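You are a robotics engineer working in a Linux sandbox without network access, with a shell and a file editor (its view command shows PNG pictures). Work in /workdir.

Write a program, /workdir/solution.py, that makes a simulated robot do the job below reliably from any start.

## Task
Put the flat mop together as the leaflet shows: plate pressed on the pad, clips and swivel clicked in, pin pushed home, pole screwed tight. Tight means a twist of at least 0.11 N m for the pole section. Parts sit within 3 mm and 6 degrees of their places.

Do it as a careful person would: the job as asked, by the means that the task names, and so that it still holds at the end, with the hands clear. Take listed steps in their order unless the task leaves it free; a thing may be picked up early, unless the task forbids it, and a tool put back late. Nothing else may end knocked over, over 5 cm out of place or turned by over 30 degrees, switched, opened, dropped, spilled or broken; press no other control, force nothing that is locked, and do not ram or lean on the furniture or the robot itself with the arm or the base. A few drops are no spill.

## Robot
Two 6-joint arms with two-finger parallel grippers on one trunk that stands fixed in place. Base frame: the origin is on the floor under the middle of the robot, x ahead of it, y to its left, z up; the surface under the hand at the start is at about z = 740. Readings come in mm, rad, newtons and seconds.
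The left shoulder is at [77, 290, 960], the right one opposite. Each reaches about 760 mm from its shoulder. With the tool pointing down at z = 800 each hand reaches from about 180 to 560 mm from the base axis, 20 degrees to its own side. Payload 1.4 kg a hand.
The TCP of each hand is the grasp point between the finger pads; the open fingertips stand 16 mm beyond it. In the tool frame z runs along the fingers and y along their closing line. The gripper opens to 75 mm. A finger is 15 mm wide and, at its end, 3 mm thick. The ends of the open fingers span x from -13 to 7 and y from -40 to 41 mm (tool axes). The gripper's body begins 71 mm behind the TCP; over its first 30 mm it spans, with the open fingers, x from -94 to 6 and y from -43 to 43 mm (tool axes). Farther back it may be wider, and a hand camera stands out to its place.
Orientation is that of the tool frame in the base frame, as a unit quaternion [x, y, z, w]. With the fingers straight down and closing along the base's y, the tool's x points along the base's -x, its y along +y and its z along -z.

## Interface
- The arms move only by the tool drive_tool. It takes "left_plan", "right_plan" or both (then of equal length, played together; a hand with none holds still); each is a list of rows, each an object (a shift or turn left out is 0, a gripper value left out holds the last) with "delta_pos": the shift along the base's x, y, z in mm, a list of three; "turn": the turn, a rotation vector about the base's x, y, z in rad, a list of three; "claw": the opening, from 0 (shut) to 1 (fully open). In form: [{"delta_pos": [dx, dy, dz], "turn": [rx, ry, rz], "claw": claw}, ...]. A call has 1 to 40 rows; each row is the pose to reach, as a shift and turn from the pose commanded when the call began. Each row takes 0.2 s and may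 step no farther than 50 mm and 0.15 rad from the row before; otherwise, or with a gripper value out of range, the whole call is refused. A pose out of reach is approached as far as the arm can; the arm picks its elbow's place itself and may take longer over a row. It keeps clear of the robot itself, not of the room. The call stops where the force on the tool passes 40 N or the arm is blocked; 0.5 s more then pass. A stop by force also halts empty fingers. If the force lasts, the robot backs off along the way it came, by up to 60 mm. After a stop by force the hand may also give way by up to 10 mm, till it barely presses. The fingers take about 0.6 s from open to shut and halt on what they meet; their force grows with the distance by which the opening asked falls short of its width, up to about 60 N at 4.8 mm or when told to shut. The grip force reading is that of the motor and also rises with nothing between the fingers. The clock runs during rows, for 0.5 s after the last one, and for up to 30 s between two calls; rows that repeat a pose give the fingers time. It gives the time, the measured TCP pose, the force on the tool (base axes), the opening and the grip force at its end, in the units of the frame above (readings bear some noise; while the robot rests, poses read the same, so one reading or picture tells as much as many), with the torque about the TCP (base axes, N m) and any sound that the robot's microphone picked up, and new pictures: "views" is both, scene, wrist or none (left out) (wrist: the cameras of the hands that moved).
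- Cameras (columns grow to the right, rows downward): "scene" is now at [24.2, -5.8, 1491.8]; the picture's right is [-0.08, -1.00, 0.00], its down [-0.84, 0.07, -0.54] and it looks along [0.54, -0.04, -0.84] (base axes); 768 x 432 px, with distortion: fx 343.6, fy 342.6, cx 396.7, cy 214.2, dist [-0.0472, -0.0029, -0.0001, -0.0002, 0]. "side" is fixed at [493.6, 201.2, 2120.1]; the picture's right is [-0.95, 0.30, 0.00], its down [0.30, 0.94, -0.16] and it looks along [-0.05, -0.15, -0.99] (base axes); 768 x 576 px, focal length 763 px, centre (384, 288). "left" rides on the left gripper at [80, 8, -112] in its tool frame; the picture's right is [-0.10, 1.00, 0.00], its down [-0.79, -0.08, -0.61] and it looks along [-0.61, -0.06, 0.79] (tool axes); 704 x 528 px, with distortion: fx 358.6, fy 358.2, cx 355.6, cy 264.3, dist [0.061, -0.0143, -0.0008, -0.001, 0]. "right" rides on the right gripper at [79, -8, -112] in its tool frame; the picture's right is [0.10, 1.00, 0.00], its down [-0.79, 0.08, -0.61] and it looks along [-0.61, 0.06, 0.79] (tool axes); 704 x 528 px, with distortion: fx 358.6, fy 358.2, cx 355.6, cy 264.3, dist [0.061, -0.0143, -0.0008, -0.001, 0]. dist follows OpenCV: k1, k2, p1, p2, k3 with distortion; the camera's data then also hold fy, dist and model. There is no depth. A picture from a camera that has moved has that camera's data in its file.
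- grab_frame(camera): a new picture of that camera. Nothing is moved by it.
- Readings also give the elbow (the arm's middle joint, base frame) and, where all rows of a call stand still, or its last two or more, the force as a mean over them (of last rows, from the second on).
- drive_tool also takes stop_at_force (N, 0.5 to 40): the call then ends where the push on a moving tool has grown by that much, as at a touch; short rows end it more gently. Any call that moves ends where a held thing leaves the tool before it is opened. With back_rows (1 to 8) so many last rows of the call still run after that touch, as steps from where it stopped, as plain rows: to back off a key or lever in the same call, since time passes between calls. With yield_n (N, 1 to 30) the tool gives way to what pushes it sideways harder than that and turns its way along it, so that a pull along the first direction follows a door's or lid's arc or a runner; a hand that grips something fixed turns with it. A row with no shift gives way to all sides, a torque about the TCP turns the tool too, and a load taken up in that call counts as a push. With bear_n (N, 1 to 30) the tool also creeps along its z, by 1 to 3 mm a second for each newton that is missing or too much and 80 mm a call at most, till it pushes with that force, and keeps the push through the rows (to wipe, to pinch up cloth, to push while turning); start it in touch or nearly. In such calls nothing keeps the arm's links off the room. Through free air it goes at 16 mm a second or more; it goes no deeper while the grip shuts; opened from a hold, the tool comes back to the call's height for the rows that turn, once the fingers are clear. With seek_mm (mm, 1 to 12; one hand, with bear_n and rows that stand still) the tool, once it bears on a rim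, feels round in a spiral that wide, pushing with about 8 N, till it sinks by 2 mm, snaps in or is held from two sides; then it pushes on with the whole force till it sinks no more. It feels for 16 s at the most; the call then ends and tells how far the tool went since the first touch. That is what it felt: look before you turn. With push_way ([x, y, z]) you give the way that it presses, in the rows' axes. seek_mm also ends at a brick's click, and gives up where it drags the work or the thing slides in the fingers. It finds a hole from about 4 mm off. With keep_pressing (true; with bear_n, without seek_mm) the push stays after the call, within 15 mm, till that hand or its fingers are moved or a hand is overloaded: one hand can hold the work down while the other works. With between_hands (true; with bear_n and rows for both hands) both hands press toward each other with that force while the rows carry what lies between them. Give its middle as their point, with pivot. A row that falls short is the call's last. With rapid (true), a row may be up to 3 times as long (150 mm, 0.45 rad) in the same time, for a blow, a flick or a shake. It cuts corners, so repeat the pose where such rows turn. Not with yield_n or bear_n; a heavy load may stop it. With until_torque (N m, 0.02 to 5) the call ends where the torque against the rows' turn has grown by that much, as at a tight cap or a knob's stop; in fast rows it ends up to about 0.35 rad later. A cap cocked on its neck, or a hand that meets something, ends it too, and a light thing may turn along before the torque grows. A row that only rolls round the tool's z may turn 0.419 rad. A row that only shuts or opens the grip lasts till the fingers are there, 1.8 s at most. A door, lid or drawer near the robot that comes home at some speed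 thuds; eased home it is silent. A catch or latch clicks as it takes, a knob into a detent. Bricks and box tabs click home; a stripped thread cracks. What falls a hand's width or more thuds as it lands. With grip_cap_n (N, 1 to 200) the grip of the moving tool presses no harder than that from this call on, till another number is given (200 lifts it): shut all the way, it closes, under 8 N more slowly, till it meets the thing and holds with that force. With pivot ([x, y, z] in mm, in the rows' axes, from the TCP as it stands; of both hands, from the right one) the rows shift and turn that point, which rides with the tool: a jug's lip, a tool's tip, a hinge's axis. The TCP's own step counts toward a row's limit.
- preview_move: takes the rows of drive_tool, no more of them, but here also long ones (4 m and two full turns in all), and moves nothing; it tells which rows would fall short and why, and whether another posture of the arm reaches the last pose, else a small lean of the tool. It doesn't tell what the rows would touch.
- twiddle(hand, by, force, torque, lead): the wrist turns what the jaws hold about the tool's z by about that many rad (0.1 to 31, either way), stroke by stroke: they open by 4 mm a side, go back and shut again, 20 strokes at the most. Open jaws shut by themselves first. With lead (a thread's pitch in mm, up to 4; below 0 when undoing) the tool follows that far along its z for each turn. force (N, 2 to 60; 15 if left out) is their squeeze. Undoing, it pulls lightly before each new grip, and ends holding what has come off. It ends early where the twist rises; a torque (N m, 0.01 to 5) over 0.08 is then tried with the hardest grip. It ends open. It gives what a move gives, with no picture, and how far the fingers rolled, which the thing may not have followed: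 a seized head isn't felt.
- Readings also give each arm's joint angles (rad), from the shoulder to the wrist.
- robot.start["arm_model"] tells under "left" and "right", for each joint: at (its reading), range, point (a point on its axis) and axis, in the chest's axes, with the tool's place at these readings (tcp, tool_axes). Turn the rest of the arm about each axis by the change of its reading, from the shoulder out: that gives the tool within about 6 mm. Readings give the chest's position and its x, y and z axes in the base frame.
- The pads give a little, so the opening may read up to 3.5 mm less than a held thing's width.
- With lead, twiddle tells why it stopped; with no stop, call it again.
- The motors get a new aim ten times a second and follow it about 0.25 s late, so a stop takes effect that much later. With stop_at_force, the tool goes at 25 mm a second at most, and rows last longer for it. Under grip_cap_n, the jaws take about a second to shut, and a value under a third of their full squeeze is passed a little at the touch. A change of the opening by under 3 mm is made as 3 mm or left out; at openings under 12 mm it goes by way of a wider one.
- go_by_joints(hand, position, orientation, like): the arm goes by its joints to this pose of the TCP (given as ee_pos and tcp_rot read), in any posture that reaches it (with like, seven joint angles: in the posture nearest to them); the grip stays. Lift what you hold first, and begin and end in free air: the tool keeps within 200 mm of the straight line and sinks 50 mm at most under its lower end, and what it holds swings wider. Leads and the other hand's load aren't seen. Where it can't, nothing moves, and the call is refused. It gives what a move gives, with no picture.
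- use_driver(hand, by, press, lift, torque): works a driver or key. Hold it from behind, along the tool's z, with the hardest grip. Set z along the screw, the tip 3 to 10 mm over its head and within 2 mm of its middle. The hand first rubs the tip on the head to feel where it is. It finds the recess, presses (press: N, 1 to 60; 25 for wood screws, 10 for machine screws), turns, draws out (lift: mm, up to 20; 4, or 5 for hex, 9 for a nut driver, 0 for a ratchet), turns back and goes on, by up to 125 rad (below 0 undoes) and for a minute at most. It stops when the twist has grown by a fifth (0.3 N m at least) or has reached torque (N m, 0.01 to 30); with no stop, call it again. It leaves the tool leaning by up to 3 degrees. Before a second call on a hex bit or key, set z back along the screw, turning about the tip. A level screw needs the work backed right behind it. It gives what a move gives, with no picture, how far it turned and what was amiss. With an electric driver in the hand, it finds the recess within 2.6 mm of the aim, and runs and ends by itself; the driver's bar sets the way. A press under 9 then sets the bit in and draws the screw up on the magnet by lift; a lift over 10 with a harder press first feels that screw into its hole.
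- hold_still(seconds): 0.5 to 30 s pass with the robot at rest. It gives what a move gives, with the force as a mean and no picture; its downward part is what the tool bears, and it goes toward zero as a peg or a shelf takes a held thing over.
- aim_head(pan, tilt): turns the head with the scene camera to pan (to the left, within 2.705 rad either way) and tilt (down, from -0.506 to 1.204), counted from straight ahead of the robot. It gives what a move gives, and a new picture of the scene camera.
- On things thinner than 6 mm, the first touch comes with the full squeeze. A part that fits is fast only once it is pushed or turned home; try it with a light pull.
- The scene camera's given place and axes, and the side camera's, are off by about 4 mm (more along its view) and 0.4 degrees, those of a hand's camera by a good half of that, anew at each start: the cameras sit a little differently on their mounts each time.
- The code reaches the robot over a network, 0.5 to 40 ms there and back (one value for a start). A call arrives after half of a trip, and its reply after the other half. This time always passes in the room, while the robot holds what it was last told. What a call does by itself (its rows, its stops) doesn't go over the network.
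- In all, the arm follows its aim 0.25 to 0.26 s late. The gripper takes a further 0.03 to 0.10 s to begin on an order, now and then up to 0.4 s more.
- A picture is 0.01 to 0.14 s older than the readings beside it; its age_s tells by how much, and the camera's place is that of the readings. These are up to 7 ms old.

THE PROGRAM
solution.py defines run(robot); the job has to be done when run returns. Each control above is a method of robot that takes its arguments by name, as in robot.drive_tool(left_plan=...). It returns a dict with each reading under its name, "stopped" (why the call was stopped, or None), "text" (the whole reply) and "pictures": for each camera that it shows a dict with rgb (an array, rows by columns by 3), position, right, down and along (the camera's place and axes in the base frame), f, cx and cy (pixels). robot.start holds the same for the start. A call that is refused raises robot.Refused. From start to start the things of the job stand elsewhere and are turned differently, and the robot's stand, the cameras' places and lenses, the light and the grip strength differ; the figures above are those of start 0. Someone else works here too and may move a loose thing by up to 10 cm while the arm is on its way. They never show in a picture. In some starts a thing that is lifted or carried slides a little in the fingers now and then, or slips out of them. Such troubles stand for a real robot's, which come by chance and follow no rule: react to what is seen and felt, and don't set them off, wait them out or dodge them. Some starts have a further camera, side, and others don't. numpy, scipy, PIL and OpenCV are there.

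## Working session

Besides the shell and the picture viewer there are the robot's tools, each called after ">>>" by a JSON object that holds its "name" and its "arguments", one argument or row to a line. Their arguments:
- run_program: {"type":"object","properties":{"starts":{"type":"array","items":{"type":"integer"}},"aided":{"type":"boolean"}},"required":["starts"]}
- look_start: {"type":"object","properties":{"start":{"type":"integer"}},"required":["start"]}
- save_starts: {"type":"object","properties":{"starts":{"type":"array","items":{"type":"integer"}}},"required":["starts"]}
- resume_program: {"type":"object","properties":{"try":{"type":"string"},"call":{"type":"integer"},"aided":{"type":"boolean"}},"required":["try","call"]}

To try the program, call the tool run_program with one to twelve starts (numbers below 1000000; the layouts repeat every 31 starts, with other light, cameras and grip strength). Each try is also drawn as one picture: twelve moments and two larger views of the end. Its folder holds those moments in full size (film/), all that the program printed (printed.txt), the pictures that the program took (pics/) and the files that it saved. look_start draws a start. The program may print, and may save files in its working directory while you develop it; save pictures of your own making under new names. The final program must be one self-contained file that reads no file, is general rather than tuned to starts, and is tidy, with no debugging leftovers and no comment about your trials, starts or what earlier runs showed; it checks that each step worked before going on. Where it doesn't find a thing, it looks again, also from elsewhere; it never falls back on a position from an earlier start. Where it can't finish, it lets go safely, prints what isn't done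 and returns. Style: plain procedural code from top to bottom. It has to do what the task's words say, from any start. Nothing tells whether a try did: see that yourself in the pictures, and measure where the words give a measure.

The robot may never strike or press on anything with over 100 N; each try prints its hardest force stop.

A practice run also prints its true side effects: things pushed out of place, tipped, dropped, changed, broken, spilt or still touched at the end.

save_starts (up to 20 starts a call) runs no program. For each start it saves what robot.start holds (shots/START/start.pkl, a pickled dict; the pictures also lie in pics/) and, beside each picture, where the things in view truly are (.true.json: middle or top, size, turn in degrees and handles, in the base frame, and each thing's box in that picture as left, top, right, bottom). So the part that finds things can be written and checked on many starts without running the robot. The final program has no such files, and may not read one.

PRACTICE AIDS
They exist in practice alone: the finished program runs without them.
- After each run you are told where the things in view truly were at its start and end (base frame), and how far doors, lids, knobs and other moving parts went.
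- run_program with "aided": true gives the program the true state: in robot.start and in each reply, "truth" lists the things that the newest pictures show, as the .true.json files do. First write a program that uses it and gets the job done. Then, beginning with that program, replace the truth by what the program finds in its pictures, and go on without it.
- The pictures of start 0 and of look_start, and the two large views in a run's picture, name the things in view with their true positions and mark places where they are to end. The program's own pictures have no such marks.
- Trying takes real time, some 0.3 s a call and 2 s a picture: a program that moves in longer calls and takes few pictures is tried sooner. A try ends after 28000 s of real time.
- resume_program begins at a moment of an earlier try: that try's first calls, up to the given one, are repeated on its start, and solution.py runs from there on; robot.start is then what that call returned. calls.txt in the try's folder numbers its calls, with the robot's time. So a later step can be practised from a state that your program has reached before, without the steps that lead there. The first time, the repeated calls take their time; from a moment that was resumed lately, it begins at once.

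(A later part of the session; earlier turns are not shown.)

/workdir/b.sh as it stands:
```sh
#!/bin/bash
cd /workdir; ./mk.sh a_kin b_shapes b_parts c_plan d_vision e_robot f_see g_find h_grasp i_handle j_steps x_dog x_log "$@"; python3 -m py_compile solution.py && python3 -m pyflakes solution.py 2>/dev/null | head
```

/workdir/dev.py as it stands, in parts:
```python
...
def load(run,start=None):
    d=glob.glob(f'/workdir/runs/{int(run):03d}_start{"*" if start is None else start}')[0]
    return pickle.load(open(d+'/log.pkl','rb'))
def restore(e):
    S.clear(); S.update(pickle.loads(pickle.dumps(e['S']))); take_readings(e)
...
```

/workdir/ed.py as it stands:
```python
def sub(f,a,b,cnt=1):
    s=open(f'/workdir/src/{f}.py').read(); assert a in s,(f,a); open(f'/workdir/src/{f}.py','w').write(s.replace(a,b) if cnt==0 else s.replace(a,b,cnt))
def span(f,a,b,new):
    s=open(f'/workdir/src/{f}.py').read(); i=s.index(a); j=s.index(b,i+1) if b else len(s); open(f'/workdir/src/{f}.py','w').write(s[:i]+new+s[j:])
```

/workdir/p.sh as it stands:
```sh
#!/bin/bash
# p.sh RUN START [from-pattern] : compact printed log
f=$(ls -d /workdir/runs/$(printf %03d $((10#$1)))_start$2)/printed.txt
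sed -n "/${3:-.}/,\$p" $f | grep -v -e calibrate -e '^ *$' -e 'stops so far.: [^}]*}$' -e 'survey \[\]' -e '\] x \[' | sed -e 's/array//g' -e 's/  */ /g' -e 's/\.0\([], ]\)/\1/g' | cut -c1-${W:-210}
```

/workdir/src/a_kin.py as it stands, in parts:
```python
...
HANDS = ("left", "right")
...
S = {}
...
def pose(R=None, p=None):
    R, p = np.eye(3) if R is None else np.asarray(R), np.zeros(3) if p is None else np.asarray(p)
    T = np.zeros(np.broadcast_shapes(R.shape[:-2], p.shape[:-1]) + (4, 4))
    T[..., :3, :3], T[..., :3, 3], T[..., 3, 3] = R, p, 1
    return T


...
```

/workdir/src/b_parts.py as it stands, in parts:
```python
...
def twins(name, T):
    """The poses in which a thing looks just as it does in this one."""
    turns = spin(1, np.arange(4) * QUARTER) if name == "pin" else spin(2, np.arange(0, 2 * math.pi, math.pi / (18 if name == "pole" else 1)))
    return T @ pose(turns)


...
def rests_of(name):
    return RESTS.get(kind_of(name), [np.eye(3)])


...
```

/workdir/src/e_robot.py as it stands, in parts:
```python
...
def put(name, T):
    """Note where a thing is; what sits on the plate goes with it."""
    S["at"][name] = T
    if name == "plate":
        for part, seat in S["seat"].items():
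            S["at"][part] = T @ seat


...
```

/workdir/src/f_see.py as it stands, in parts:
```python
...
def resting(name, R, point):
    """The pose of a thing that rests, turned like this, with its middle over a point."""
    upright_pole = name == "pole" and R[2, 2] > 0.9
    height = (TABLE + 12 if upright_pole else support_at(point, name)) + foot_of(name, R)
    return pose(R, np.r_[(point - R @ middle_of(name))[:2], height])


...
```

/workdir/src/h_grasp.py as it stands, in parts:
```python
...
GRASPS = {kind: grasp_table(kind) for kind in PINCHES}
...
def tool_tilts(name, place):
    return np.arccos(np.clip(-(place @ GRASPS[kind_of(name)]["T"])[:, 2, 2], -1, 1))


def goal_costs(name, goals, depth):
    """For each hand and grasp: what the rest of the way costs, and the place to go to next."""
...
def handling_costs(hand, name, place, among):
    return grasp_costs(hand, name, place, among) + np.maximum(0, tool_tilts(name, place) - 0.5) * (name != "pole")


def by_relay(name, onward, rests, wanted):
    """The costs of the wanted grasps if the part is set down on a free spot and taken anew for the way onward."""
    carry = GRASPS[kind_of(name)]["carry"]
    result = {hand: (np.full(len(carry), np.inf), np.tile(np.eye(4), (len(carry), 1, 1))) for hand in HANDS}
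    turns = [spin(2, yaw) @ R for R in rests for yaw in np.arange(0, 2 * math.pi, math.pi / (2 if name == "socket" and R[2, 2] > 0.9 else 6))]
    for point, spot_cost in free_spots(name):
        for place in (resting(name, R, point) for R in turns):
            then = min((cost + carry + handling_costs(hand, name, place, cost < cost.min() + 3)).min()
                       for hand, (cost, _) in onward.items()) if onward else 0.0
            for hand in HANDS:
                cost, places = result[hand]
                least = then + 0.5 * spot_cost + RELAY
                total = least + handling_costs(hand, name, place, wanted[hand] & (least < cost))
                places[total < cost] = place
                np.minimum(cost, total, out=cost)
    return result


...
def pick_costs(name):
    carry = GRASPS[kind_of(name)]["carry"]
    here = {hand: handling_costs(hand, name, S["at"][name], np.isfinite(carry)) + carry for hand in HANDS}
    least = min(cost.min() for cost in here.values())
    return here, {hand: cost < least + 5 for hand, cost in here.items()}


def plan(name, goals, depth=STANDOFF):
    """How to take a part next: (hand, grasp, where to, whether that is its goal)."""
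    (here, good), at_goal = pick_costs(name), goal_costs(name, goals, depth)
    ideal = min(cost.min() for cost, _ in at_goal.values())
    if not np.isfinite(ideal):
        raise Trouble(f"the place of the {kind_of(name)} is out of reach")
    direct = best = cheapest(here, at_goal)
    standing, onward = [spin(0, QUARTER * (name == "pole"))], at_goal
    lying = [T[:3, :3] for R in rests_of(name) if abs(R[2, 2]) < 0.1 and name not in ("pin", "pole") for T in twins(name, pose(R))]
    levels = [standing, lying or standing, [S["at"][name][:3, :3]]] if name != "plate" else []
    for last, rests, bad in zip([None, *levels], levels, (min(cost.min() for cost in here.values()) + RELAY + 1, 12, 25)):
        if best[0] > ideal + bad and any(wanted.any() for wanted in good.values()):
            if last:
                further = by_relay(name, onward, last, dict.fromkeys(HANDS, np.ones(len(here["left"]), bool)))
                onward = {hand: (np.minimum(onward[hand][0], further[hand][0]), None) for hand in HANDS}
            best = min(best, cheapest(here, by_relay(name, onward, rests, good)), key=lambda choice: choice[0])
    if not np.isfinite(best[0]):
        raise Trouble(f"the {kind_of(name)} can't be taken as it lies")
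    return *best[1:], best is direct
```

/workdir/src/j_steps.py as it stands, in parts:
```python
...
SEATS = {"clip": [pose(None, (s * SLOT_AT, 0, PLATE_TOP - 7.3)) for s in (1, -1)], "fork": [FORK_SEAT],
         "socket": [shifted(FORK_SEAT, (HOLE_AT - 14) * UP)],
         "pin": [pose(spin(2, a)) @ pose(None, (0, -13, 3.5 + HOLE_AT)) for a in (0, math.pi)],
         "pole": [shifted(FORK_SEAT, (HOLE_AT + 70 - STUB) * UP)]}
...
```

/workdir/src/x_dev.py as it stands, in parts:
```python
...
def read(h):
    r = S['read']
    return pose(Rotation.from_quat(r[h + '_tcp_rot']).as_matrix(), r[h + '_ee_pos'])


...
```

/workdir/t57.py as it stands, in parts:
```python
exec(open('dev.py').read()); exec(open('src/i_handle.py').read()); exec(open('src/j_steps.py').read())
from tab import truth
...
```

```bash
cd /workdir && cat > t58.py <<'EOF'
exec(open('dev.py').read()); exec(open('src/i_handle.py').read()); exec(open('src/j_steps.py').read())
truly=lambda *a:''
L=load(37,4)
restore(L[159]); S['at']['clip2']=L[160]['S']['at']['clip2']
import time
goals=[T for T in S['at']['plate']@twins('clip2',SEATS['clip'][0 if S['seat']['clip1'][0,3]<0 else 1])]
name='clip2'
print(S['at'][name].round(2))
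put('clip2',resting('clip2',S['at']['clip2'][:3,:3],np.r_[350,300,750]))
here,good=pick_costs(name); G=GRASPS['clip']
for h in HANDS:
    i=np.flatnonzero(np.isfinite(here[h])); print(h,[(int(G['width'][k]),int(np.degrees(tool_tilts(name,S['at'][name])[k])),round(here[h][k],1)) for k in i])
at_goal=goal_costs(name,goals,38)
allg=dict.fromkeys(HANDS,np.ones(len(here['left']),bool))
st=by_relay(name,at_goal,[np.eye(3)],allg)
on={h:(np.minimum(at_goal[h][0],st[h][0]),None) for h in HANDS}
for h in HANDS: print('standing',h,{w:np.isfinite(on[h][0][G['width']==w]).sum() for w in (26,44,62)})
lying=[T[:3,:3] for R in rests_of(name) if abs(R[2,2])<0.1 for T in twins(name,pose(R))]
ly=by_relay(name,on,lying,allg)
for h in HANDS:
    print('lying',h,{w:np.isfinite(ly[h][0][G['width']==w]).sum() for w in (26,44,62)})
    i=np.flatnonzero(np.isfinite(ly[h][0])&(G['width']==44)); print([(int(np.degrees(tool_tilts(name,S['at'][name])[k])),round(ly[h][0][k],1),round(here[h][k],1)) for k in i])
EOF
timeout 500 python3 t58.py | cut -c1-1500
```

```text
[[ -1.     0.07   0.01 192.02]
 [  0.07   1.    -0.   281.33]
 [ -0.01  -0.    -1.   761.35]
 [  0.     0.     0.     1.  ]]
left [(26, 29, 1.0), (26, 24, 0.9), (26, 19, 0.8), (26, 14, 0.8), (26, 9, 0.8), (26, 4, 0.7), (26, 0, 0.7), (26, 5, 0.7), (26, 10, 0.7), (26, 15, 0.7), (26, 20, 0.6), (26, 25, 0.6), (26, 30, 0.7), (26, 35, 0.7), (26, 40, 0.8), (26, 30, 1.2), (26, 25, 1.0), (26, 20, 0.9), (26, 15, 0.8), (26, 10, 0.8), (26, 5, 0.8), (26, 0, 0.8), (26, 4, 0.7), (26, 9, 0.7), (26, 14, 0.7), (26, 19, 0.7), (26, 24, 0.7), (26, 29, 0.7), (26, 34, 0.8), (62, 20, 1.5), (62, 15, 1.4), (62, 10, 1.4), (62, 5, 1.3), (62, 0, 1.3), (62, 4, 1.3), (62, 9, 1.3), (62, 14, 1.3), (62, 19, 1.3), (62, 24, 1.4), (44, 20, 0.8), (44, 15, 0.7), (44, 10, 0.7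), (44, 5, 0.6), (44, 0, 0.6), (44, 4, 0.6), (44, 9, 0.6), (44, 14, 0.6), (44, 19, 0.6), (44, 24, 0.7), (44, 29, 0.8), (44, 34, 1.0)]
right [(26, 44, 4.8)]
standing left {26: 190, 44: 0, 62: 190}
standing right {26: 190, 44: 0, 62: 190}
lying left {26: 0, 44: 72, 62: 360}
[(89, 6.4, inf), (94, 6.3, inf), (99, 6.3, inf), (104, 6.3, inf), (109, 6.3, inf), (114, 6.2, inf), (119, 6.3, inf), (124, 6.3, inf), (129, 6.4, inf), (135, 7.0, inf), (130, 6.8, inf), (125, 6.7, inf), (120, 6.6, inf), (115, 6.5, inf), (110, 6.5, inf), (105, 6.4, inf), (100, 6.4, inf), (95, 6.4, inf), (90, 6.3, inf), (85, 6.3, inf), (80, 6.3, inf), (75, 6.3, inf), (70, 6.2, inf), (65, 6.2, inf), (60, 6.2, inf), (55, 6.3, inf), (50, 6.4, inf), (44, 7.2, inf), (49, 6.9, inf), (54, 6.7, inf), (59, 6.6, inf), (64, 6.5, inf), (69, 6.5, inf), (74, 6.5, inf), (79, 6.4, inf), (84, 6.4, inf), (89, 6.3, inf), (84, 6.3, inf), (79, 6.3, inf), (74, 6.3, inf), (69, 6.2, inf), (64, 6.2, inf), (59, 6.2, inf), (54, 6.3, inf), (49, 6.4, inf), (45, 7.2, inf), (50, 6.9, inf), (55, 6.7, inf), (60, 6.6, inf), (65, 6.5, inf), (70, 6.5, inf), (75, 6.5, inf), (80, 6.4, inf), (85, 6.4, inf), (90, 6.4, inf), (95, 6.3, inf), (100, 6.3, inf), (105, 6.3, inf), (110, 6.3, inf), (115, 6.2, inf), (120, 6.3, inf), (125, 6.3, inf), (130, 6.4, inf), (134, 7.0, inf), (129, 6.8, inf), (124, 6.7, inf), (119, 6.6, inf), (114, 6.5, inf), (109, 6.5, inf), (104, 6.4, inf), (99, 6.4, inf), (94, 6.4, inf)]
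lying right {26: 0, 44: 68, 62: 350}
[(89, 6.4, inf), (94, 6.3, inf), (99, 6.3, inf), (104, 6.3, inf), (109, 6.3, inf), (114, 6.3, inf), (119, 6.3, inf), (124, 6.4, inf), (129, 6.5, inf), (135, 6.5, inf), (130, 6.4, inf), (125, 6.6, inf), (120, 6.5, inf), (115, 6.4, inf), (110, 6.4, inf), (105, 6.3, inf), (100, 6.3, inf), (95, 6.3, inf), (90, 6.3, inf), (85, 6.3, inf), (80, 6.3, inf), (75, 6.3, inf), (70, 6.4, inf), (65, 6.5, inf), (60, 7.2, inf), (44, 7.6, inf), (49, 7.5, inf), (54, 6.6, inf), (59, 6.5, inf), (64, 6.4, inf), (69, 6.4, inf), (74, 6.4, inf), (79, 6.4, inf), (84, 6.4, inf), (89, 6.3, inf), (84, 6.3, inf), (79, 6.3, inf), (74, 6.3, inf), (69, 6.4, inf), (64, 6.5, inf), (59, 7.2, inf), (45, 7.6, inf), (50, 7.5, inf), (55, 6.6, inf), (60, 6.5, inf), (65, 6.4, inf), (70, 6.4, inf), (75, 6.4, inf), (80, 6.4, inf), (85, 6.4, inf), (90, 6.4, inf), (95, 6.3, inf), (100, 6.3, inf), (105, 6.3, inf), (110, 6.3, inf), (115, 6.3, inf), (120, 6.3, inf), (125, 6.4, inf), (130, 6.5, inf), (134, 6.5, inf), (129, 6.4, inf), (124, 6.6, inf), (119, 6.5, inf), (114, 6.4, inf), (109, 6.4, inf), (104, 6.3, inf), (99, 6.3, inf), (94, 6.3, inf)]
```

```bash
cd /workdir && cat > /tmp/ed1.py <<'EOF'
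from ed import *
sub('h_grasp', '''            then = min((cost + carry + handling_costs(hand, name, place, cost < cost.min() + 3)).min()
                       for hand, (cost, _) in onward.items()) if onward else 0.0''', '''            from_above = tool_tilts(name, place) < 1.2
            then = min((cost + carry + handling_costs(hand, name, place, cost < cost[from_above].min(initial=np.inf) + 3)).min()
                       for hand, (cost, _) in onward.items()) if onward else 0.0''')
EOF
PYTHONPATH=. python3 /tmp/ed1.py && ./b.sh m1 && (timeout 500 python3 t54.py | tail -6)
```

```text
None {'left': (5, 0.6914258580390118), 'right': (0, inf)}
left [-1.  0.  0.] [350.   389.38 753.  ] False 44 9.240031480789185
(350, 300) {'left': (51, 0.616916118867021), 'right': (1, 4.841169515858823)}
left [-0.01 -0.   -1.  ] [349.93 460.09 762.19] False 44 15.038044452667236
(300, 200) {'left': (41, 0.6078996636113011), 'right': (4, 0.5840090977808349)}
left [-0.01 -0.   -1.  ] [350.07 459.91 762.19] False 26 15.47320818901062
```

>>> {"name": "run_program", "arguments": {
  "starts": [0,1,3,4,5,6,8,9],
  "aided": true
}}

```text
start 0: the program ran to its end; ended at 1274 s after 799 calls; force stops 0; side effects: none; picture: runs/038_start0/film.png
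truly, at the start (base frame, mm): mop pad middle [515.0, -30.0, 744.0], turned -90.0 degrees; mop plate middle [352.0, -10.0, 752.0], turned -82.0 degrees; pole socket middle [485.0, -92.0, 791.0], turned -106.0 degrees; hinge pin middle [327.0, -330.0, 748.0], turned 114.0 degrees; end clip middle [396.0, 226.0, 751.0], turned 52.0 degrees; end clip middle [539.0, 362.0, 751.0], turned 51.0 degrees; swivel fork middle [476.0, 206.0, 753.0], turned 11.0 degrees; pole section middle [508.0, -353.0, 885.0], turned -101.0 degrees; mop parts holder middle [516.0, -313.0, 758.0], turned -101.0 degrees
truly, at the end (base frame, mm): mop pad middle [421.0, 16.0, 744.0], turned -170.0 degrees; mop plate middle [422.0, 18.0, 761.0], turned -170.0 degrees; pole socket middle [422.0, 18.0, 819.0], turned 8.0 degrees; hinge pin middle [423.0, 9.0, 791.0], turned 8.0 degrees; end clip middle [289.0, -5.0, 764.0], turned 10.0 degrees; end clip middle [555.0, 40.0, 764.0], turned 10.0 degrees; swivel fork middle [422.0, 18.0, 778.0], turned -170.0 degrees; pole section middle [422.0, 17.0, 968.0], turned -2.0 degrees
                                                                                                                                                                                                                                                                                                                                                                                                                                                                                                                                                                                                                                                                                                                                                                                                                                                                                                                                                                                                                                                                                                                                                                                                                                                                                                                       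                                                                                                                                                                                                                                                                                                                                                                                                                                                                                                                                                                                                                                                                                                                                                                                                                                                                                                                                                                                                                                                                                                                                                                                                                               
real time 1530 cpu 68 calls 800 pictures 183

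start 1: the program ran to its end; ended at 839 s after 395 calls; force stops 0; side effects: none; picture: runs/038_start1/film.png
truly, at the start (base frame, mm): mop pad middle [452.0, -125.0, 744.0], turned -95.0 degrees; mop plate middle [252.0, -83.0, 752.0], turned -85.0 degrees; pole socket middle [311.0, -317.0, 782.0], turned 49.0 degrees; hinge pin middle [233.0, -350.0, 748.0], turned -29.0 degrees; end clip middle [269.0, 143.0, 751.0], turned 91.0 degrees; end clip middle [501.0, 179.0, 751.0], turned -94.0 degrees; swivel fork middle [353.0, 156.0, 753.0], turned -121.0 degrees; pole section middle [325.0, -470.0, 885.0], turned -87.0 degrees; mop parts holder middle [323.0, -430.0, 758.0], turned -87.0 degrees; mop leaflet middle [674.0, -219.0, 873.0], turned -87.0 degrees
truly, at the end (base frame, mm): mop pad middle [510.0, -302.0, 744.0], turned -98.0 degrees; mop plate middle [469.0, -290.0, 761.0], turned -96.0 degrees; pole socket middle [311.0, -317.0, 782.0], turned 49.0 degrees; hinge pin middle [233.0, -350.0, 748.0], turned -29.0 degrees; end clip middle [269.0, 143.0, 751.0], turned 91.0 degrees; end clip middle [501.0, 179.0, 751.0], turned -94.0 degrees; swivel fork middle [353.0, 156.0, 753.0], turned -121.0 degrees; pole section middle [325.0, -470.0, 885.0], turned -87.0 degrees
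                                                                                                                                                                                                                                                                                                                                                                                                                                                                                                                                                                                                                                                                                                                                                                                                                                                                                                                                                                                                                                                                                                                                                                                                                                                                                                                                                                                                                                                                                                                                                                                                                                                                                                                                                                                                                                                                                                                                                                                                                                                                                                                                                                                                                                                                                                                                                                                                                                                                                                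                                                       
real time 711 cpu 44 calls 396 pictures 155

start 3: the program ran to its end; ended at 1070 s after 726 calls; force stops 0; side effects: none; picture: runs/038_start3/film.png
truly, at the start (base frame, mm): mop pad middle [422.0, -52.0, 744.0], turned -99.0 degrees; mop plate middle [242.0, -43.0, 752.0], turned -97.0 degrees; pole socket middle [438.0, -520.0, 782.0], turned -65.0 degrees; hinge pin middle [524.0, -323.0, 748.0], turned -38.0 degrees; end clip middle [265.0, 194.0, 751.0], turned 87.0 degrees; end clip middle [335.0, 376.0, 751.0], turned -89.0 degrees; swivel fork middle [455.0, 202.0, 753.0], turned 126.0 degrees; pole section middle [341.0, -396.0, 885.0], turned -124.0 degrees; mop parts holder middle [363.0, -363.0, 758.0], turned -124.0 degrees; mop leaflet middle [656.0, -17.0, 873.0], turned -89.0 degrees
truly, at the end (base frame, mm): mop pad middle [341.0, 14.0, 744.0], turned -162.0 degrees; mop plate middle [339.0, 15.0, 761.0], turned -163.0 degrees; pole socket middle [339.0, 15.0, 819.0], turned 16.0 degrees; hinge pin middle [342.0, 6.0, 791.0], turned 17.0 degrees; end clip middle [211.0, -26.0, 764.0], turned 17.0 degrees; end clip middle [468.0, 55.0, 764.0], turned -163.0 degrees; swivel fork middle [339.0, 15.0, 778.0], turned 17.0 degrees; pole section middle [339.0, 15.0, 968.0], turned -55.0 degrees
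                                                                                                                                                                                                                                                                                                                                                                                                                                                                                                                                                                                                                                                                                                                                                                                                                                                                                                                                                                                                                                                                                                                                                                                                                                                                                                                                                                                                                                                                                                                                                                                                                                                                                                                                                                                                                                                                                                                                                                                                                                                                                                                                                                                                                                                                                                                                                                                                                                                                                                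                                                      
real time 1338 cpu 57 calls 727 pictures 164

start 4: the program ran to its end; ended at 192 s after 97 calls; force stops 0; side effects: none; picture: runs/038_start4/film.png
truly, at the start (base frame, mm): mop pad middle [432.0, 26.0, 744.0], turned 93.0 degrees; mop plate middle [265.0, 102.0, 752.0], turned -92.0 degrees; pole socket middle [292.0, -196.0, 782.0], turned 131.0 degrees; hinge pin middle [219.0, -156.0, 748.0], turned 55.0 degrees; end clip middle [315.0, 411.0, 751.0], turned 17.0 degrees; end clip middle [257.0, 358.0, 751.0], turned 179.0 degrees; swivel fork middle [467.0, 267.0, 753.0], turned 76.0 degrees; pole section middle [442.0, -287.0, 885.0], turned -83.0 degrees; mop parts holder middle [437.0, -247.0, 758.0], turned -83.0 degrees; mop leaflet middle [692.0, 16.0, 873.0], turned -89.0 degrees
truly, at the end (base frame, mm): mop pad middle [432.0, 26.0, 744.0], turned 93.0 degrees; mop plate middle [217.0, 150.0, 752.0], turned -92.0 degrees; pole socket middle [292.0, -196.0, 782.0], turned 131.0 degrees; hinge pin middle [219.0, -156.0, 748.0], turned 55.0 degrees; end clip middle [315.0, 411.0, 751.0], turned 17.0 degrees; end clip middle [257.0, 358.0, 751.0], turned 179.0 degrees; swivel fork middle [467.0, 267.0, 753.0], turned 76.0 degrees; pole section middle [442.0, -287.0, 885.0], turned -83.0 degrees
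                                                                                                                                                                                                                                                                                                                                                                                                                                                                                                                                                                                                                                                                                                                                                                                                                                                                                                                                                                                                                                                                                                                                                                                                                                                                                                                                                                                                                                                                                                                                                                                                                                                                                                                                                                                                                                                                                                                                                                                                                                                                                                                                                                                                                                                                                                                                                                                                                                                                                                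                                                         
real time 157 cpu 17 calls 98 pictures 35

start 5: the program ran to its end; ended at 1404 s after 621 calls; force stops 0; side effects: none; picture: runs/038_start5/film.png
truly, at the start (base frame, mm): mop pad middle [503.0, 24.0, 744.0], turned -89.0 degrees; mop plate middle [364.0, 4.0, 752.0], turned -89.0 degrees; pole socket middle [501.0, 37.0, 791.0], turned -31.0 degrees; hinge pin middle [633.0, -11.0, 748.0], turned -35.0 degrees; end clip middle [573.0, 246.0, 751.0], turned -54.0 degrees; end clip middle [479.0, 292.0, 751.0], turned 91.0 degrees; swivel fork middle [363.0, 303.0, 753.0], turned -179.0 degrees; pole section middle [510.0, -315.0, 885.0], turned -75.0 degrees; mop parts holder middle [500.0, -276.0, 758.0], turned -75.0 degrees
truly, at the end (base frame, mm): mop pad middle [342.0, 0.0, 744.0], turned -89.0 degrees; mop plate middle [341.0, -1.0, 761.0], turned -88.0 degrees; pole socket middle [392.0, 436.0, 782.0], turned 0.0 degrees; hinge pin middle [633.0, -11.0, 748.0], turned -35.0 degrees; end clip middle [573.0, 246.0, 751.0], turned -54.0 degrees; end clip middle [479.0, 292.0, 751.0], turned 91.0 degrees; swivel fork middle [363.0, 303.0, 753.0], turned -179.0 degrees; pole section middle [510.0, -315.0, 885.0], turned -75.0 degrees
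                                                                                                                                                                                                                                                                                                                                                                                                                                                                                                                                                                                                                                                                                                                                                                                                                                                                                                                                                                                                                                                                                                                                                                                                                                                                                                                                                                                                                                                                                                                                                                                                                                                                                                                                                                                                                                                                                                                                                                                                                                                                                                                                                                                                                                                                                                                                                                                                                                                                                                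                                                      
real time 1161 cpu 47 calls 622 pictures 240

start 6: the program ran to its end; ended at 928 s after 556 calls; force stops 0; side effects: none; picture: runs/038_start6/film.png
truly, at the start (base frame, mm): mop pad middle [510.0, -115.0, 744.0], turned -98.0 degrees; mop plate middle [314.0, -120.0, 752.0], turned -84.0 degrees; pole socket middle [464.0, -161.0, 791.0], turned 156.0 degrees; hinge pin middle [295.0, -503.0, 748.0], turned -147.0 degrees; end clip middle [343.0, 146.0, 751.0], turned 43.0 degrees; end clip middle [326.0, 300.0, 751.0], turned 62.0 degrees; swivel fork middle [486.0, 183.0, 753.0], turned -86.0 degrees; pole section middle [475.0, -440.0, 885.0], turned -53.0 degrees; mop parts holder middle [451.0, -408.0, 758.0], turned -53.0 degrees
truly, at the end (base frame, mm): mop pad middle [474.0, -132.0, 744.0], turned -164.0 degrees; mop plate middle [476.0, -132.0, 761.0], turned -164.0 degrees; pole socket middle [477.0, -132.0, 819.0], turned -164.0 degrees; hinge pin middle [295.0, -503.0, 748.0], turned -147.0 degrees; end clip middle [606.0, -95.0, 764.0], turned 16.0 degrees; end clip middle [346.0, -169.0, 764.0], turned 16.0 degrees; swivel fork middle [476.0, -132.0, 778.0], turned 16.0 degrees; pole section middle [475.0, -440.0, 885.0], turned -53.0 degrees
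                                                                                                                                                                                                                                                                                                                                                                                                                                                                                                                                                                                                                                                                                                                                                                                                                                                                                                                                                                                                                                                                                                                                                                                                                                                                                                                                                                                                                                                                                                                                                                                                                                                                                                                                                                                                                                                                                                                                                                                                                                                                                                                                                                                                                                                                                                                                                                                                                                                                                                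                                                      
real time 1080 cpu 45 calls 557 pictures 170

start 8: the program ran to its end; ended at 1588 s after 1029 calls; force stops 0; side effects: none; picture: runs/038_start8/film.png
truly, at the start (base frame, mm): mop pad middle [646.0, -30.0, 744.0], turned 104.0 degrees; mop plate middle [443.0, -7.0, 752.0], turned -77.0 degrees; pole socket middle [393.0, -232.0, 782.0], turned 35.0 degrees; hinge pin middle [484.0, -367.0, 748.0], turned -114.0 degrees; end clip middle [444.0, 261.0, 751.0], turned -10.0 degrees; end clip middle [408.0, 342.0, 751.0], turned 11.0 degrees; swivel fork middle [594.0, 200.0, 753.0], turned 61.0 degrees; pole section middle [609.0, -401.0, 885.0], turned -94.0 degrees; mop parts holder middle [612.0, -361.0, 758.0], turned -94.0 degrees
truly, at the end (base frame, mm): mop pad middle [473.0, -18.0, 744.0], turned 20.0 degrees; mop plate middle [477.0, -12.0, 761.0], turned -160.0 degrees; pole socket middle [477.0, -12.0, 819.0], turned -161.0 degrees; hinge pin middle [480.0, -20.0, 791.0], turned 20.0 degrees; end clip middle [350.0, -59.0, 764.0], turned -159.0 degrees; end clip middle [603.0, 34.0, 764.0], turned 21.0 degrees; swivel fork middle [477.0, -12.0, 778.0], turned 20.0 degrees; pole section middle [477.0, -13.0, 968.0], turned -15.0 degrees
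                                                                                                                                                                                                                                                                                                                                                                                                                                                                                                                                                                                                                                                                                                                                                                                                                                                                                                                                                                                                                                                                                                                                                                                                                                                                                                                                                                                                                                                                                                                                                                                                                                                                                                                                                                                                                                                                                                                                                                                                                                                                                                                                                                                                                                                                                                                                                                                                                                                                                                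                                                     
real time 2076 cpu 78 calls 1030 pictures 255

start 9: the program ran to its end; ended at 1304 s after 727 calls; force stops 0; side effects: fm pole is still touched; picture: runs/038_start9/film.png
truly, at the start (base frame, mm): mop pad middle [522.0, 16.0, 744.0], turned 106.0 degrees; mop plate middle [304.0, 90.0, 752.0], turned -86.0 degrees; pole socket middle [432.0, -22.0, 782.0], turned -44.0 degrees; hinge pin middle [292.0, -197.0, 748.0], turned -81.0 degrees; end clip middle [430.0, 413.0, 751.0], turned 158.0 degrees; end clip middle [326.0, 311.0, 751.0], turned -71.0 degrees; swivel fork middle [575.0, 314.0, 753.0], turned -90.0 degrees; pole section middle [530.0, -352.0, 885.0], turned -93.0 degrees; mop parts holder middle [532.0, -312.0, 758.0], turned -93.0 degrees
truly, at the end (base frame, mm): mop pad middle [398.0, 75.0, 744.0], turned 31.0 degrees; mop plate middle [397.0, 74.0, 761.0], turned -149.0 degrees; pole socket middle [396.0, 74.0, 819.0], turned 31.0 degrees; hinge pin middle [401.0, 67.0, 791.0], turned 30.0 degrees; end clip middle [513.0, 143.0, 764.0], turned 31.0 degrees; end clip middle [281.0, 5.0, 764.0], turned -149.0 degrees; swivel fork middle [397.0, 74.0, 778.0], turned -149.0 degrees; pole section middle [400.0, 72.0, 1050.0], turned 13.0 degrees
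                                                                                                                                                                                                                                                                                                                                                                                                                                                                                                                                                                                                                                                                                                                                                                                                                                                                                                                                                                                                                                                                                                                                                                                                                                                                                                                                                                                                                                                                                                                                                                                                                                                                                                                                                                                                                                                                                                                                                                                                                                                                                                                                                                                                                                                                                                                                                                                                                                                                                                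                                                      
real time 1741 cpu 76 calls 728 pictures 227
```

```bash
cd /workdir && for s in 0 1 3 4 5 6 8 9; do echo "== $s"; W=170 ./p.sh 38 $s | grep "STEP\|TROUBLE\|Not done\|hands could" | awk '{printf "%s | ", $0} END {print ""}' | sed 's/  */ /g' | cut -c1-1500; done
```

```text
== 0
[2 t=7] STEP things found | [17 t=40] STEP plate pressed on the pad | [90 t=154] STEP first clip clicked in | [130 t=226] STEP second clip clicked in | [164 t=290] STEP fork clicked in | [244 t=440] STEP socket set in the fork | [274 t=508] STEP pin pushed home | [401 t=730] STEP pole stood in the socket | [438 t=810] TROUBLE the pole or the mop isn't where it should be | [454 t=843] STEP pole stood in the socket | [499 t=945] STEP pole screwed tight | 
== 1
[2 t=7] STEP things found | [17 t=41] STEP plate pressed on the pad | [30 t=64] TROUBLE stopped in row 12 (right hand): the held thing left the tool; the commanded pose is now the measured one | [37 t=74] STEP plate pressed on the pad | [56 t=110] TROUBLE the plate or the pad isn't where it should be | [65 t=124] TROUBLE stopped in row 9 (right hand): the held thing left the tool; the commanded pose is now the measured one | [72 t=135] STEP plate pressed on the pad | [135 t=284] TROUBLE the pad can't be found | [141 t=291] STEP plate pressed on the pad | [205 t=443] TROUBLE the pad can't be found | [211 t=450] STEP plate pressed on the pad | [274 t=589] TROUBLE the pad can't be found | [280 t=596] STEP plate pressed on the pad | [343 t=738] TROUBLE the pad can't be found | [349 t=745] STEP plate pressed on the pad | [380 t=809] TROUBLE the plate or the pad isn't where it should be | Not done: plate pressed on the pad, first clip clicked in, second clip clicked in, fork clicked in, socket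 set in the fork, pin pushed home, pole stood in the socket, pol | 
== 3
[2 t=7] STEP things found | [21 t=49] STEP plate pressed on the pad | [77 t=131] STEP first clip clicked in | [115 t=195] STEP second clip clicked in | [162 t=262] STEP fork clicked in | [242 t=412] STEP socket set in the fork | [274 t=488] STEP pin pushed home | [386 t=651] STEP pole stood in the socket | [427 t=733] STEP pole screwed tight | 
== 4
[2 t=7] STEP things found | [17 t=44] STEP plate pressed on the pad | [22 t=58] TROUBLE the plate can't be taken as it lies | [28 t=67] STEP plate pressed on the pad | [32 t=76] TROUBLE the plate can't be taken as it lies | [38 t=85] STEP plate pressed on the pad | [42 t=94] TROUBLE the plate can't be taken as it lies | [48 t=103] STEP plate pressed on the pad | [52 t=113] TROUBLE the plate can't be taken as it lies | [58 t=121] STEP plate pressed on the pad | [62 t=130] TROUBLE the plate can't be taken as it lies | [68 t=139] STEP plate pressed on the pad | [72 t=148] TROUBLE the plate can't be taken as it lies | [78 t=156] STEP plate pressed on the pad | [82 t=166] TROUBLE the plate can't be taken as it lies | [88 t=174] STEP plate pressed on the pad | [92 t=183] TROUBLE the plate can't be taken as it lies | Not done: plate pressed on the pad, first clip clicked in, second clip clicked in, fork clicked in, socket set in the fork, pin pushed home, pole stood in the socket, pol | 
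== 5
[2 t=5] STEP things found | [17 t=40] STEP plate pressed on the pad | [107 t=170] TROUBLE the plate or the pad isn't where it should be | [123 t=200] STEP plate pressed on the pad | [188 t=362] TROUBLE the pad can't be found | [194 t=370] STEP plate pressed on the pad | [259 t=546] TROUBLE the pad can't be found | [265 t=553] STEP plate pressed on the pad | [330 t=726] TROUBLE the pad can't be found | [336 t=734] STEP plate pressed on the pad | [403 t=894] TROUBLE the pad can't be found | [409 t=902] STEP plate pressed on the pad | [474 t=1057] TROUBLE the pad can't be found | [480 t=1064] STEP plate pressed on the pad | [545 t=1226] TROUBLE the pad can't be found | [551 t=1233] STEP plate pressed on the pad | [616 t=1397] TROUBLE the pad can't be found | Not done: plate pressed on the pad, first clip clicked in, second clip clicked in, fork clicked in, socket set in the fork, pin pushed home, pole stood in the socket, pol | 
== 6
[2 t=7] STEP things found | [17 t=42] STEP plate pressed on the pad | [210 t=309] STEP first clip clicked in | [271 t=391] STEP second clip clicked in | [306 t=452] STEP fork clicked in | [372 t=571] STEP socket set in the fork | [428 t=684] TROUBLE the socket isn't in its place | [434 t=694] STEP socket set in the fork | [445 t=716] TROUBLE the right hand doesn't hold the plate | [453 t=732] STEP socket set in the fork | [464 t=751] TROUBLE the right hand doesn't hold the plate | [472 t=767] STEP socket set in the fork | [481 t=781] TROUBLE something is in the right hand's way | [487 t=791] STEP socket set in the fork | [496 t=808] TROUBLE something is in the right hand's way | [502 t=819] STEP socket set in the fork | [513 t=843] TROUBLE the right hand doesn't hold the plate | [521 t=860] STEP socket set in the fork | [532 t=882] TROUBLE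 the right hand doesn't hold the plate | [540 t=897] STEP socket set in the fork | [551 t=918] TROUBLE the right hand doesn't hold the plate | Not done: socket set in the fork, pin pushed home, pole stood in the socket, pole screwed tight | 
== 8
[2 t=7] STEP things found | [17 t=46] STEP plate pressed on the pad | [100 t=177] STEP first clip clicked in | [139 t=245] STEP second clip clicked in | [171 t=297] STEP fork clicked in | [256 t=460] STEP socket set in the fork | [286 t=531] STEP pin pushed home | [469 t=789] TROUBLE the pin doesn't go into its place | [489 t=830] TROUBLE the socket isn't in its place | [495 t=840] STEP socket set in the fork | [532 t=926] TROUBLE the socket isn't in its place | [538 t=937] STEP socket set in the fork | [593 t=1050] STEP pin pushed home | [696 t=1188] STEP pole stood in the socket | [735 t=1260] STEP pole screwed tight | 
== 9
[2 t=8] STEP things found | [17 t=41] STEP plate pressed on the pad | [79 t=149] STEP first clip clicked in | [117 t=211] STEP second clip clicked in | [130 t=229] TROUBLE stopped in row 4 (left hand): the held thing left the tool; the commanded pose is now the measured one | [137 t=237] STEP second clip clicked in | [173 t=299] STEP fork clicked in | [299 t=548] TROUBLE something is in the left hand's way | [308 t=564] TROUBLE stopped in row 10 (left hand): the held thing left the tool; the commanded pose is now the measured one | [315 t=572] STEP fork clicked in | [371 t=673] STEP socket set in the fork | [405 t=751] TROUBLE the socket isn't in its place | [410 t=760] STEP socket set in the fork | [533 t=1018] STEP pin pushed home | [647 t=1196] STEP pole stood in the socket | [683 t=1267] TROUBLE the pole or the mop isn't where it should be | [689 t=1272] TROUBLE no straight way for the right arm | [695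 t=1277] TROUBLE no straight way for the right arm | [701 t=1282] TROUBLE no straight way for the right arm | [707 t=1287] TROUBLE no straight way for the right arm | [713 t=1292] TROUBLE no straight way for the right arm | [719 t=1296] TROUBLE no straight way for the right arm | [723 t=1300] TROUBLE no straight way for the right arm | The hands could not be taken clear: no straight way for the right arm | Not done: pole stood in the socket, pole screwed tight | 
```

```bash
cd /workdir && W=220 ./p.sh 38 4 | head -30; echo; W=220 ./p.sh 38 5 | head -60
```

```text
[2 t=7] STEP things found
[4 t=8] survey {'leaflet': 0.87, 'plate': 0.82, 'pad': 0.72, 'holder': 0.55, 'pole': 0.63, 'socket': 0.65, 'pin': 0.69, 'fork': 0.8, 'clip1': 0.83, 'clip2': 0.82}
[17 t=44] STEP plate pressed on the pad
[20 t=56] spot pad (0.98, 218, 9, ([-1.65, -1.15, 2.12, -0.22, -0.48, 0. ]))
[22 t=58] TROUBLE the plate can't be taken as it lies
[28 t=67] look round {'leaflet': 0.86, 'plate': 0.69, 'pad': 0.74, 'holder': 0.53, 'pole': 0.61, 'socket': 0.66, 'pin': 0.69, 'fork': 0.8, 'clip1': 0.83, 'clip2': 0.84} set()
[28 t=67] STEP plate pressed on the pad
[30 t=74] spot pad (0.99, 220, 9, ([-0.99, -0.87, 0.09, 0. , 0.33, 0.03]))
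[32 t=76] TROUBLE the plate can't be taken as it lies
[38 t=85] look round {'leaflet': 0.86, 'plate': 0.69, 'pad': 0.74, 'holder': 0.51, 'pole': 0.62, 'socket': 0.64, 'pin': 0.7, 'fork': 0.85, 'clip1': 0.85, 'clip2': 0.84} set()
[38 t=85] STEP plate pressed on the pad
[40 t=92] spot pad (0.98, 213, 9, ([ 1.61, 1.3 , -0.13, 0.04, -0.12, -0.06]))
[42 t=94] TROUBLE the plate can't be taken as it lies
[48 t=103] look round {'leaflet': 0.86, 'plate': 0.69, 'pad': 0.76, 'holder': 0.52, 'pole': 0.62, 'socket': 0.65, 'pin': 0.69, 'fork': 0.85, 'clip1': 0.86, 'clip2': 0.85} set()
[48 t=103] STEP plate pressed on the pad
[50 t=110] spot pad (0.98, 247, 9, ([-0.3 , -0.63, 0.36, -0. , 0.17, 0.16]))
[52 t=113] TROUBLE the plate can't be taken as it lies
[58 t=121] look round {'leaflet': 0.86, 'plate': 0.69, 'pad': 0.75, 'holder': 0.53, 'pole': 0.62, 'socket': 0.65, 'pin': 0.68, 'fork': 0.81, 'clip1': 0.83, 'clip2': 0.85} set()
[58 t=121] STEP plate pressed on the pad
[60 t=128] spot pad (0.99, 213, 9, ([-1.34, -0.71, -0.38, -0. , 0.18, -0.15]))
[62 t=130] TROUBLE the plate can't be taken as it lies
[68 t=139] look round {'leaflet': 0.86, 'plate': 0.69, 'pad': 0.74, 'holder': 0.54, 'pole': 0.63, 'socket': 0.66, 'pin': 0.67, 'fork': 0.81, 'clip1': 0.85, 'clip2': 0.84} set()
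[68 t=139] STEP plate pressed on the pad
[70 t=145] spot pad (0.99, 216, 9, ([ 0.61, 0.67, -0.29, 0.02, -0.08, 0.01]))
[72 t=148] TROUBLE the plate can't be taken as it lies
[78 t=156] look round {'leaflet': 0.86, 'plate': 0.69, 'pad': 0.73, 'holder': 0.54, 'pole': 0.62, 'socket': 0.65, 'pin': 0.67, 'fork': 0.81, 'clip1': 0.84, 'clip2': 0.84} set()
[78 t=156] STEP plate pressed on the pad
[80 t=163] spot pad (0.98, 167, 9, ([ 0.4 , -0.09, 0.19, -0.15, -0.18, -0.02]))
[82 t=166] TROUBLE the plate can't be taken as it lies
[88 t=174] look round {'leaflet': 0.86, 'plate': 0.69, 'pad': 0.74, 'holder': 0.54, 'pole': 0.63, 'socket': 0.65, 'pin': 0.68, 'fork': 0.81, 'clip1': 0.85, 'clip2': 0.82} set()

[2 t=5] STEP things found
[4 t=6] survey {'leaflet': 0.92, 'plate': 0.86, 'pad': 0.76, 'holder': 0.61, 'pole': 0.61, 'socket': 0.62, 'pin': 0.62, 'fork': 0.77, 'clip1': 0.7, 'clip2': 0.76}
[17 t=40] STEP plate pressed on the pad
[20 t=51] spot socket (0.81, 95, 0.88, ([ 0.47, -1.2 , -2.48, 0.02, -0.4 , -8.41]))
[22 t=53] spot socket (0.78, 81, 9, ([ 0.45, 0.13, 0.28, 0.06, -0.09, -0.87]))
[24 t=56] spot socket (0.75, 80, 9, ([-0.46, 0. , -0.04, 0.2 , 0.3 , 0.45]))
[25 t=60] at grasp [ 0.38 -0.28 0.18 -0.1 0.02 -0.13]
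[28 t=62] load socket 0.75 58 [-1.76 -0.3 0.73 0.03 -1.14 -0.42]
[28 t=62] route 785 15 100 2
[30 t=67] load socket 0.82 63 [ 0.2 0.06 -0.14 0.04 0.57 0.2 ]
[31 t=71] set down socket [-1. 0.08 -1.76 -0. 0.26 0.14]
[34 t=74] spot socket (0.82, 99, 9, ([ 0.28, -0.02, -1.35, 0.31, -0.84, -0.03]))
[36 t=79] spot pad (0.98, 195, 9, ([-0.02, -1.27, -0.21, 0.12, 0.2 , -1.28]))
[38 t=83] plan plate left final 48.6 tilts [20. 20.] [502.35 26.39 749. ]
[43 t=96] at grasp [-0.69 -0.42 0.67 -0.05 0.15 0.26]
[46 t=98] load plate 0.75 218 [-0.06 -0.26 -0.62 0.04 -0.03 -0.11]
[46 t=98] route 785 15 100 2
[48 t=101] load plate 0.86 249 [-0.01 0.06 0.03 0.04 0.01 0. ]
[50 t=105] load plate 0.86 249 [ 0.01 -0.02 -0. -0.01 0.01 -0.01]
[55 t=113] pad 2 0.86 0.94 229 [ 0.91 0.31 32.93 -0.35 -0.6 -0.15] <pad [503, 24, 744] -89 0> <plate [503, 24, 795] -89 0>
[57 t=116] stroke 0 [ 0.95 -1.03 11.55]
[59 t=120] stroke 1 [ 0.16 -0.09 9.89]
[60 t=120] load plate 0.86 249 [ 0.05 0.05 -0.06 0.02 0.03 0.02]
[61 t=120] landing 9 0.86 [ 0.24 -0.64 -0.15 0.05 0.03 -0.09] [ 0.33 -0.67 9.78 -0.05 -0.05 -0.06] <pad [503, 24, 744] -89 0> <plate [503, 23, 771] -89 0>
[63 t=124] stroke 0 [0.28 0.06 6.24]
[64 t=124] load plate 0.86 250 [ 0.15 0.61 -0.21 0.01 -0.04 -0.1 ]
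[65 t=124] landing 4.5 0.85 [ 0.61 -0.73 -0.15 0.05 0.04 -0.1 ] [ 0.66 -0.07 6.23 0.11 -0.23 -0.02] <pad [503, 24, 744] -89 0> <plate [503, 24, 768] -89 0>
[67 t=126] went on 6.233472967895864 [ 0.72 -0.75 -0.5 ]
[76 t=137] load plate 0.86 250 [ 0.46 0.73 -0.35 0.02 -0.1 -0.12]
[80 t=141] lifted 175 [-0.07 -0.01 0.02 0.03] <pad [503, 24, 744] -89 0> <plate [503, 22, 797] -89 0>
[81 t=141] pad 2 0.82 0.83 315 [ 0.29 -0.24 34.85 -0.42 -0.62 -0.14] <pad [503, 24, 744] -89 0> <plate [503, 22, 797] -89 0>
[83 t=145] stroke 0 [ 1.06 -1.66 12.62]
[85 t=149] stroke 1 [-0.09 -0.29 9.43]
[86 t=149] load plate 0.86 250 [ 0.04 0.01 -0.04 -0. 0.02 0.01]
[87 t=149] landing 9 0.82 [ 1.09 -0.16 -0.12 0.09 0.03 -0.18] [ 0.94 -0.44 9.33 0.14 -0.02 -0.15] <pad [503, 24, 744] -89 0> <plate [502, 22, 772] -89 0>
[89 t=153] stroke 0 [ 0.39 -0.17 5.64]
[90 t=153] load plate 0.86 250 [ 0.98 0.17 -0.48 0.03 -0.03 -0.2 ]
[91 t=153] landing 4.5 0.81 [ 1.11 -0.4 -0.15 0.13 0.05 -0.2 ] [ 0.43 -0.42 5.6 0.09 -0.09 0.07] <pad [503, 24, 744] -89 0> <plate [502, 23, 768] -88 0>
[93 t=155] went on 5.599283849852782 [ 0.7 -0.43 -0.48]
[102 t=166] load plate 0.82 238 [ 0.87 0.41 -0.49 0.12 -0.25 -0.25]
[106 t=170] lifted 176 [-0.08 -0.03 0.15 0.17] <pad [501, 25, 779] -89 0> <plate [500, 23, 795] -88 0>
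[107 t=170] pad 2 0.51 0.01 3 [-2.14 1.12 33.37 -0.14 0.04 0.16] <pad [501, 25, 779] -89 0> <plate [500, 23, 795] -88 0>
[107 t=170] TROUBLE the plate or the pad isn't where it should be
[115 t=183] route 785 15 100 2
[123 t=200] look round {'leaflet': 0.92, 'plate': 0.86, 'pad': 0, 'holder': 0.62, 'pole': 0.61, 'socket': 0.62, 'pin': 0.64, 'fork': 0.79, 'clip1': 0.7, 'clip2': 0.74} {'plate'}
[123 t=200] STEP plate pressed on the pad
[125 t=206] spot pad (0, 0, 9, ([0., 0., 0., 0., 0., 0.]))
[127 t=210] spot pad (0, 0, 9, ([0., 0., 0., 0., 0., 0.]))
[129 t=213] spot pad (0, 0, 9, ([0., 0., 0., 0., 0., 0.]))
[131 t=218] look round {'leaflet': 0.92, 'plate': 0.87, 'pad': 0, 'holder': 0.63, 'pole': 0.61, 'socket': 0.63, 'pin': 0.63, 'fork': 0.79, 'clip1': 0.64, 'clip2': 0.75} {'pad', 'plate'}
[133 t=224] spot pad (0, 0, 9, ([0., 0., 0., 0., 0., 0.]))
[135 t=228] spot pad (0, 0, 9, ([0., 0., 0., 0., 0., 0.]))
[137 t=230] spot pad (0, 0, 9, ([0., 0., 0., 0., 0., 0.]))
[139 t=232] hunt pad [500. 20. 765.] (0.39, 0.17)
[141 t=234] hunt pad [500. 120. 765.] None
[144 t=247] hunt pad [ 480. -100. 765.] None
[147 t=258] hunt pad [640. 20. 765.] None
[149 t=261] hunt pad [340. 40. 765.] None
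[152 t=272] hunt pad [ 560. -320. 765.] None
[155 t=282] hunt pad [460. 400. 765.] None
```

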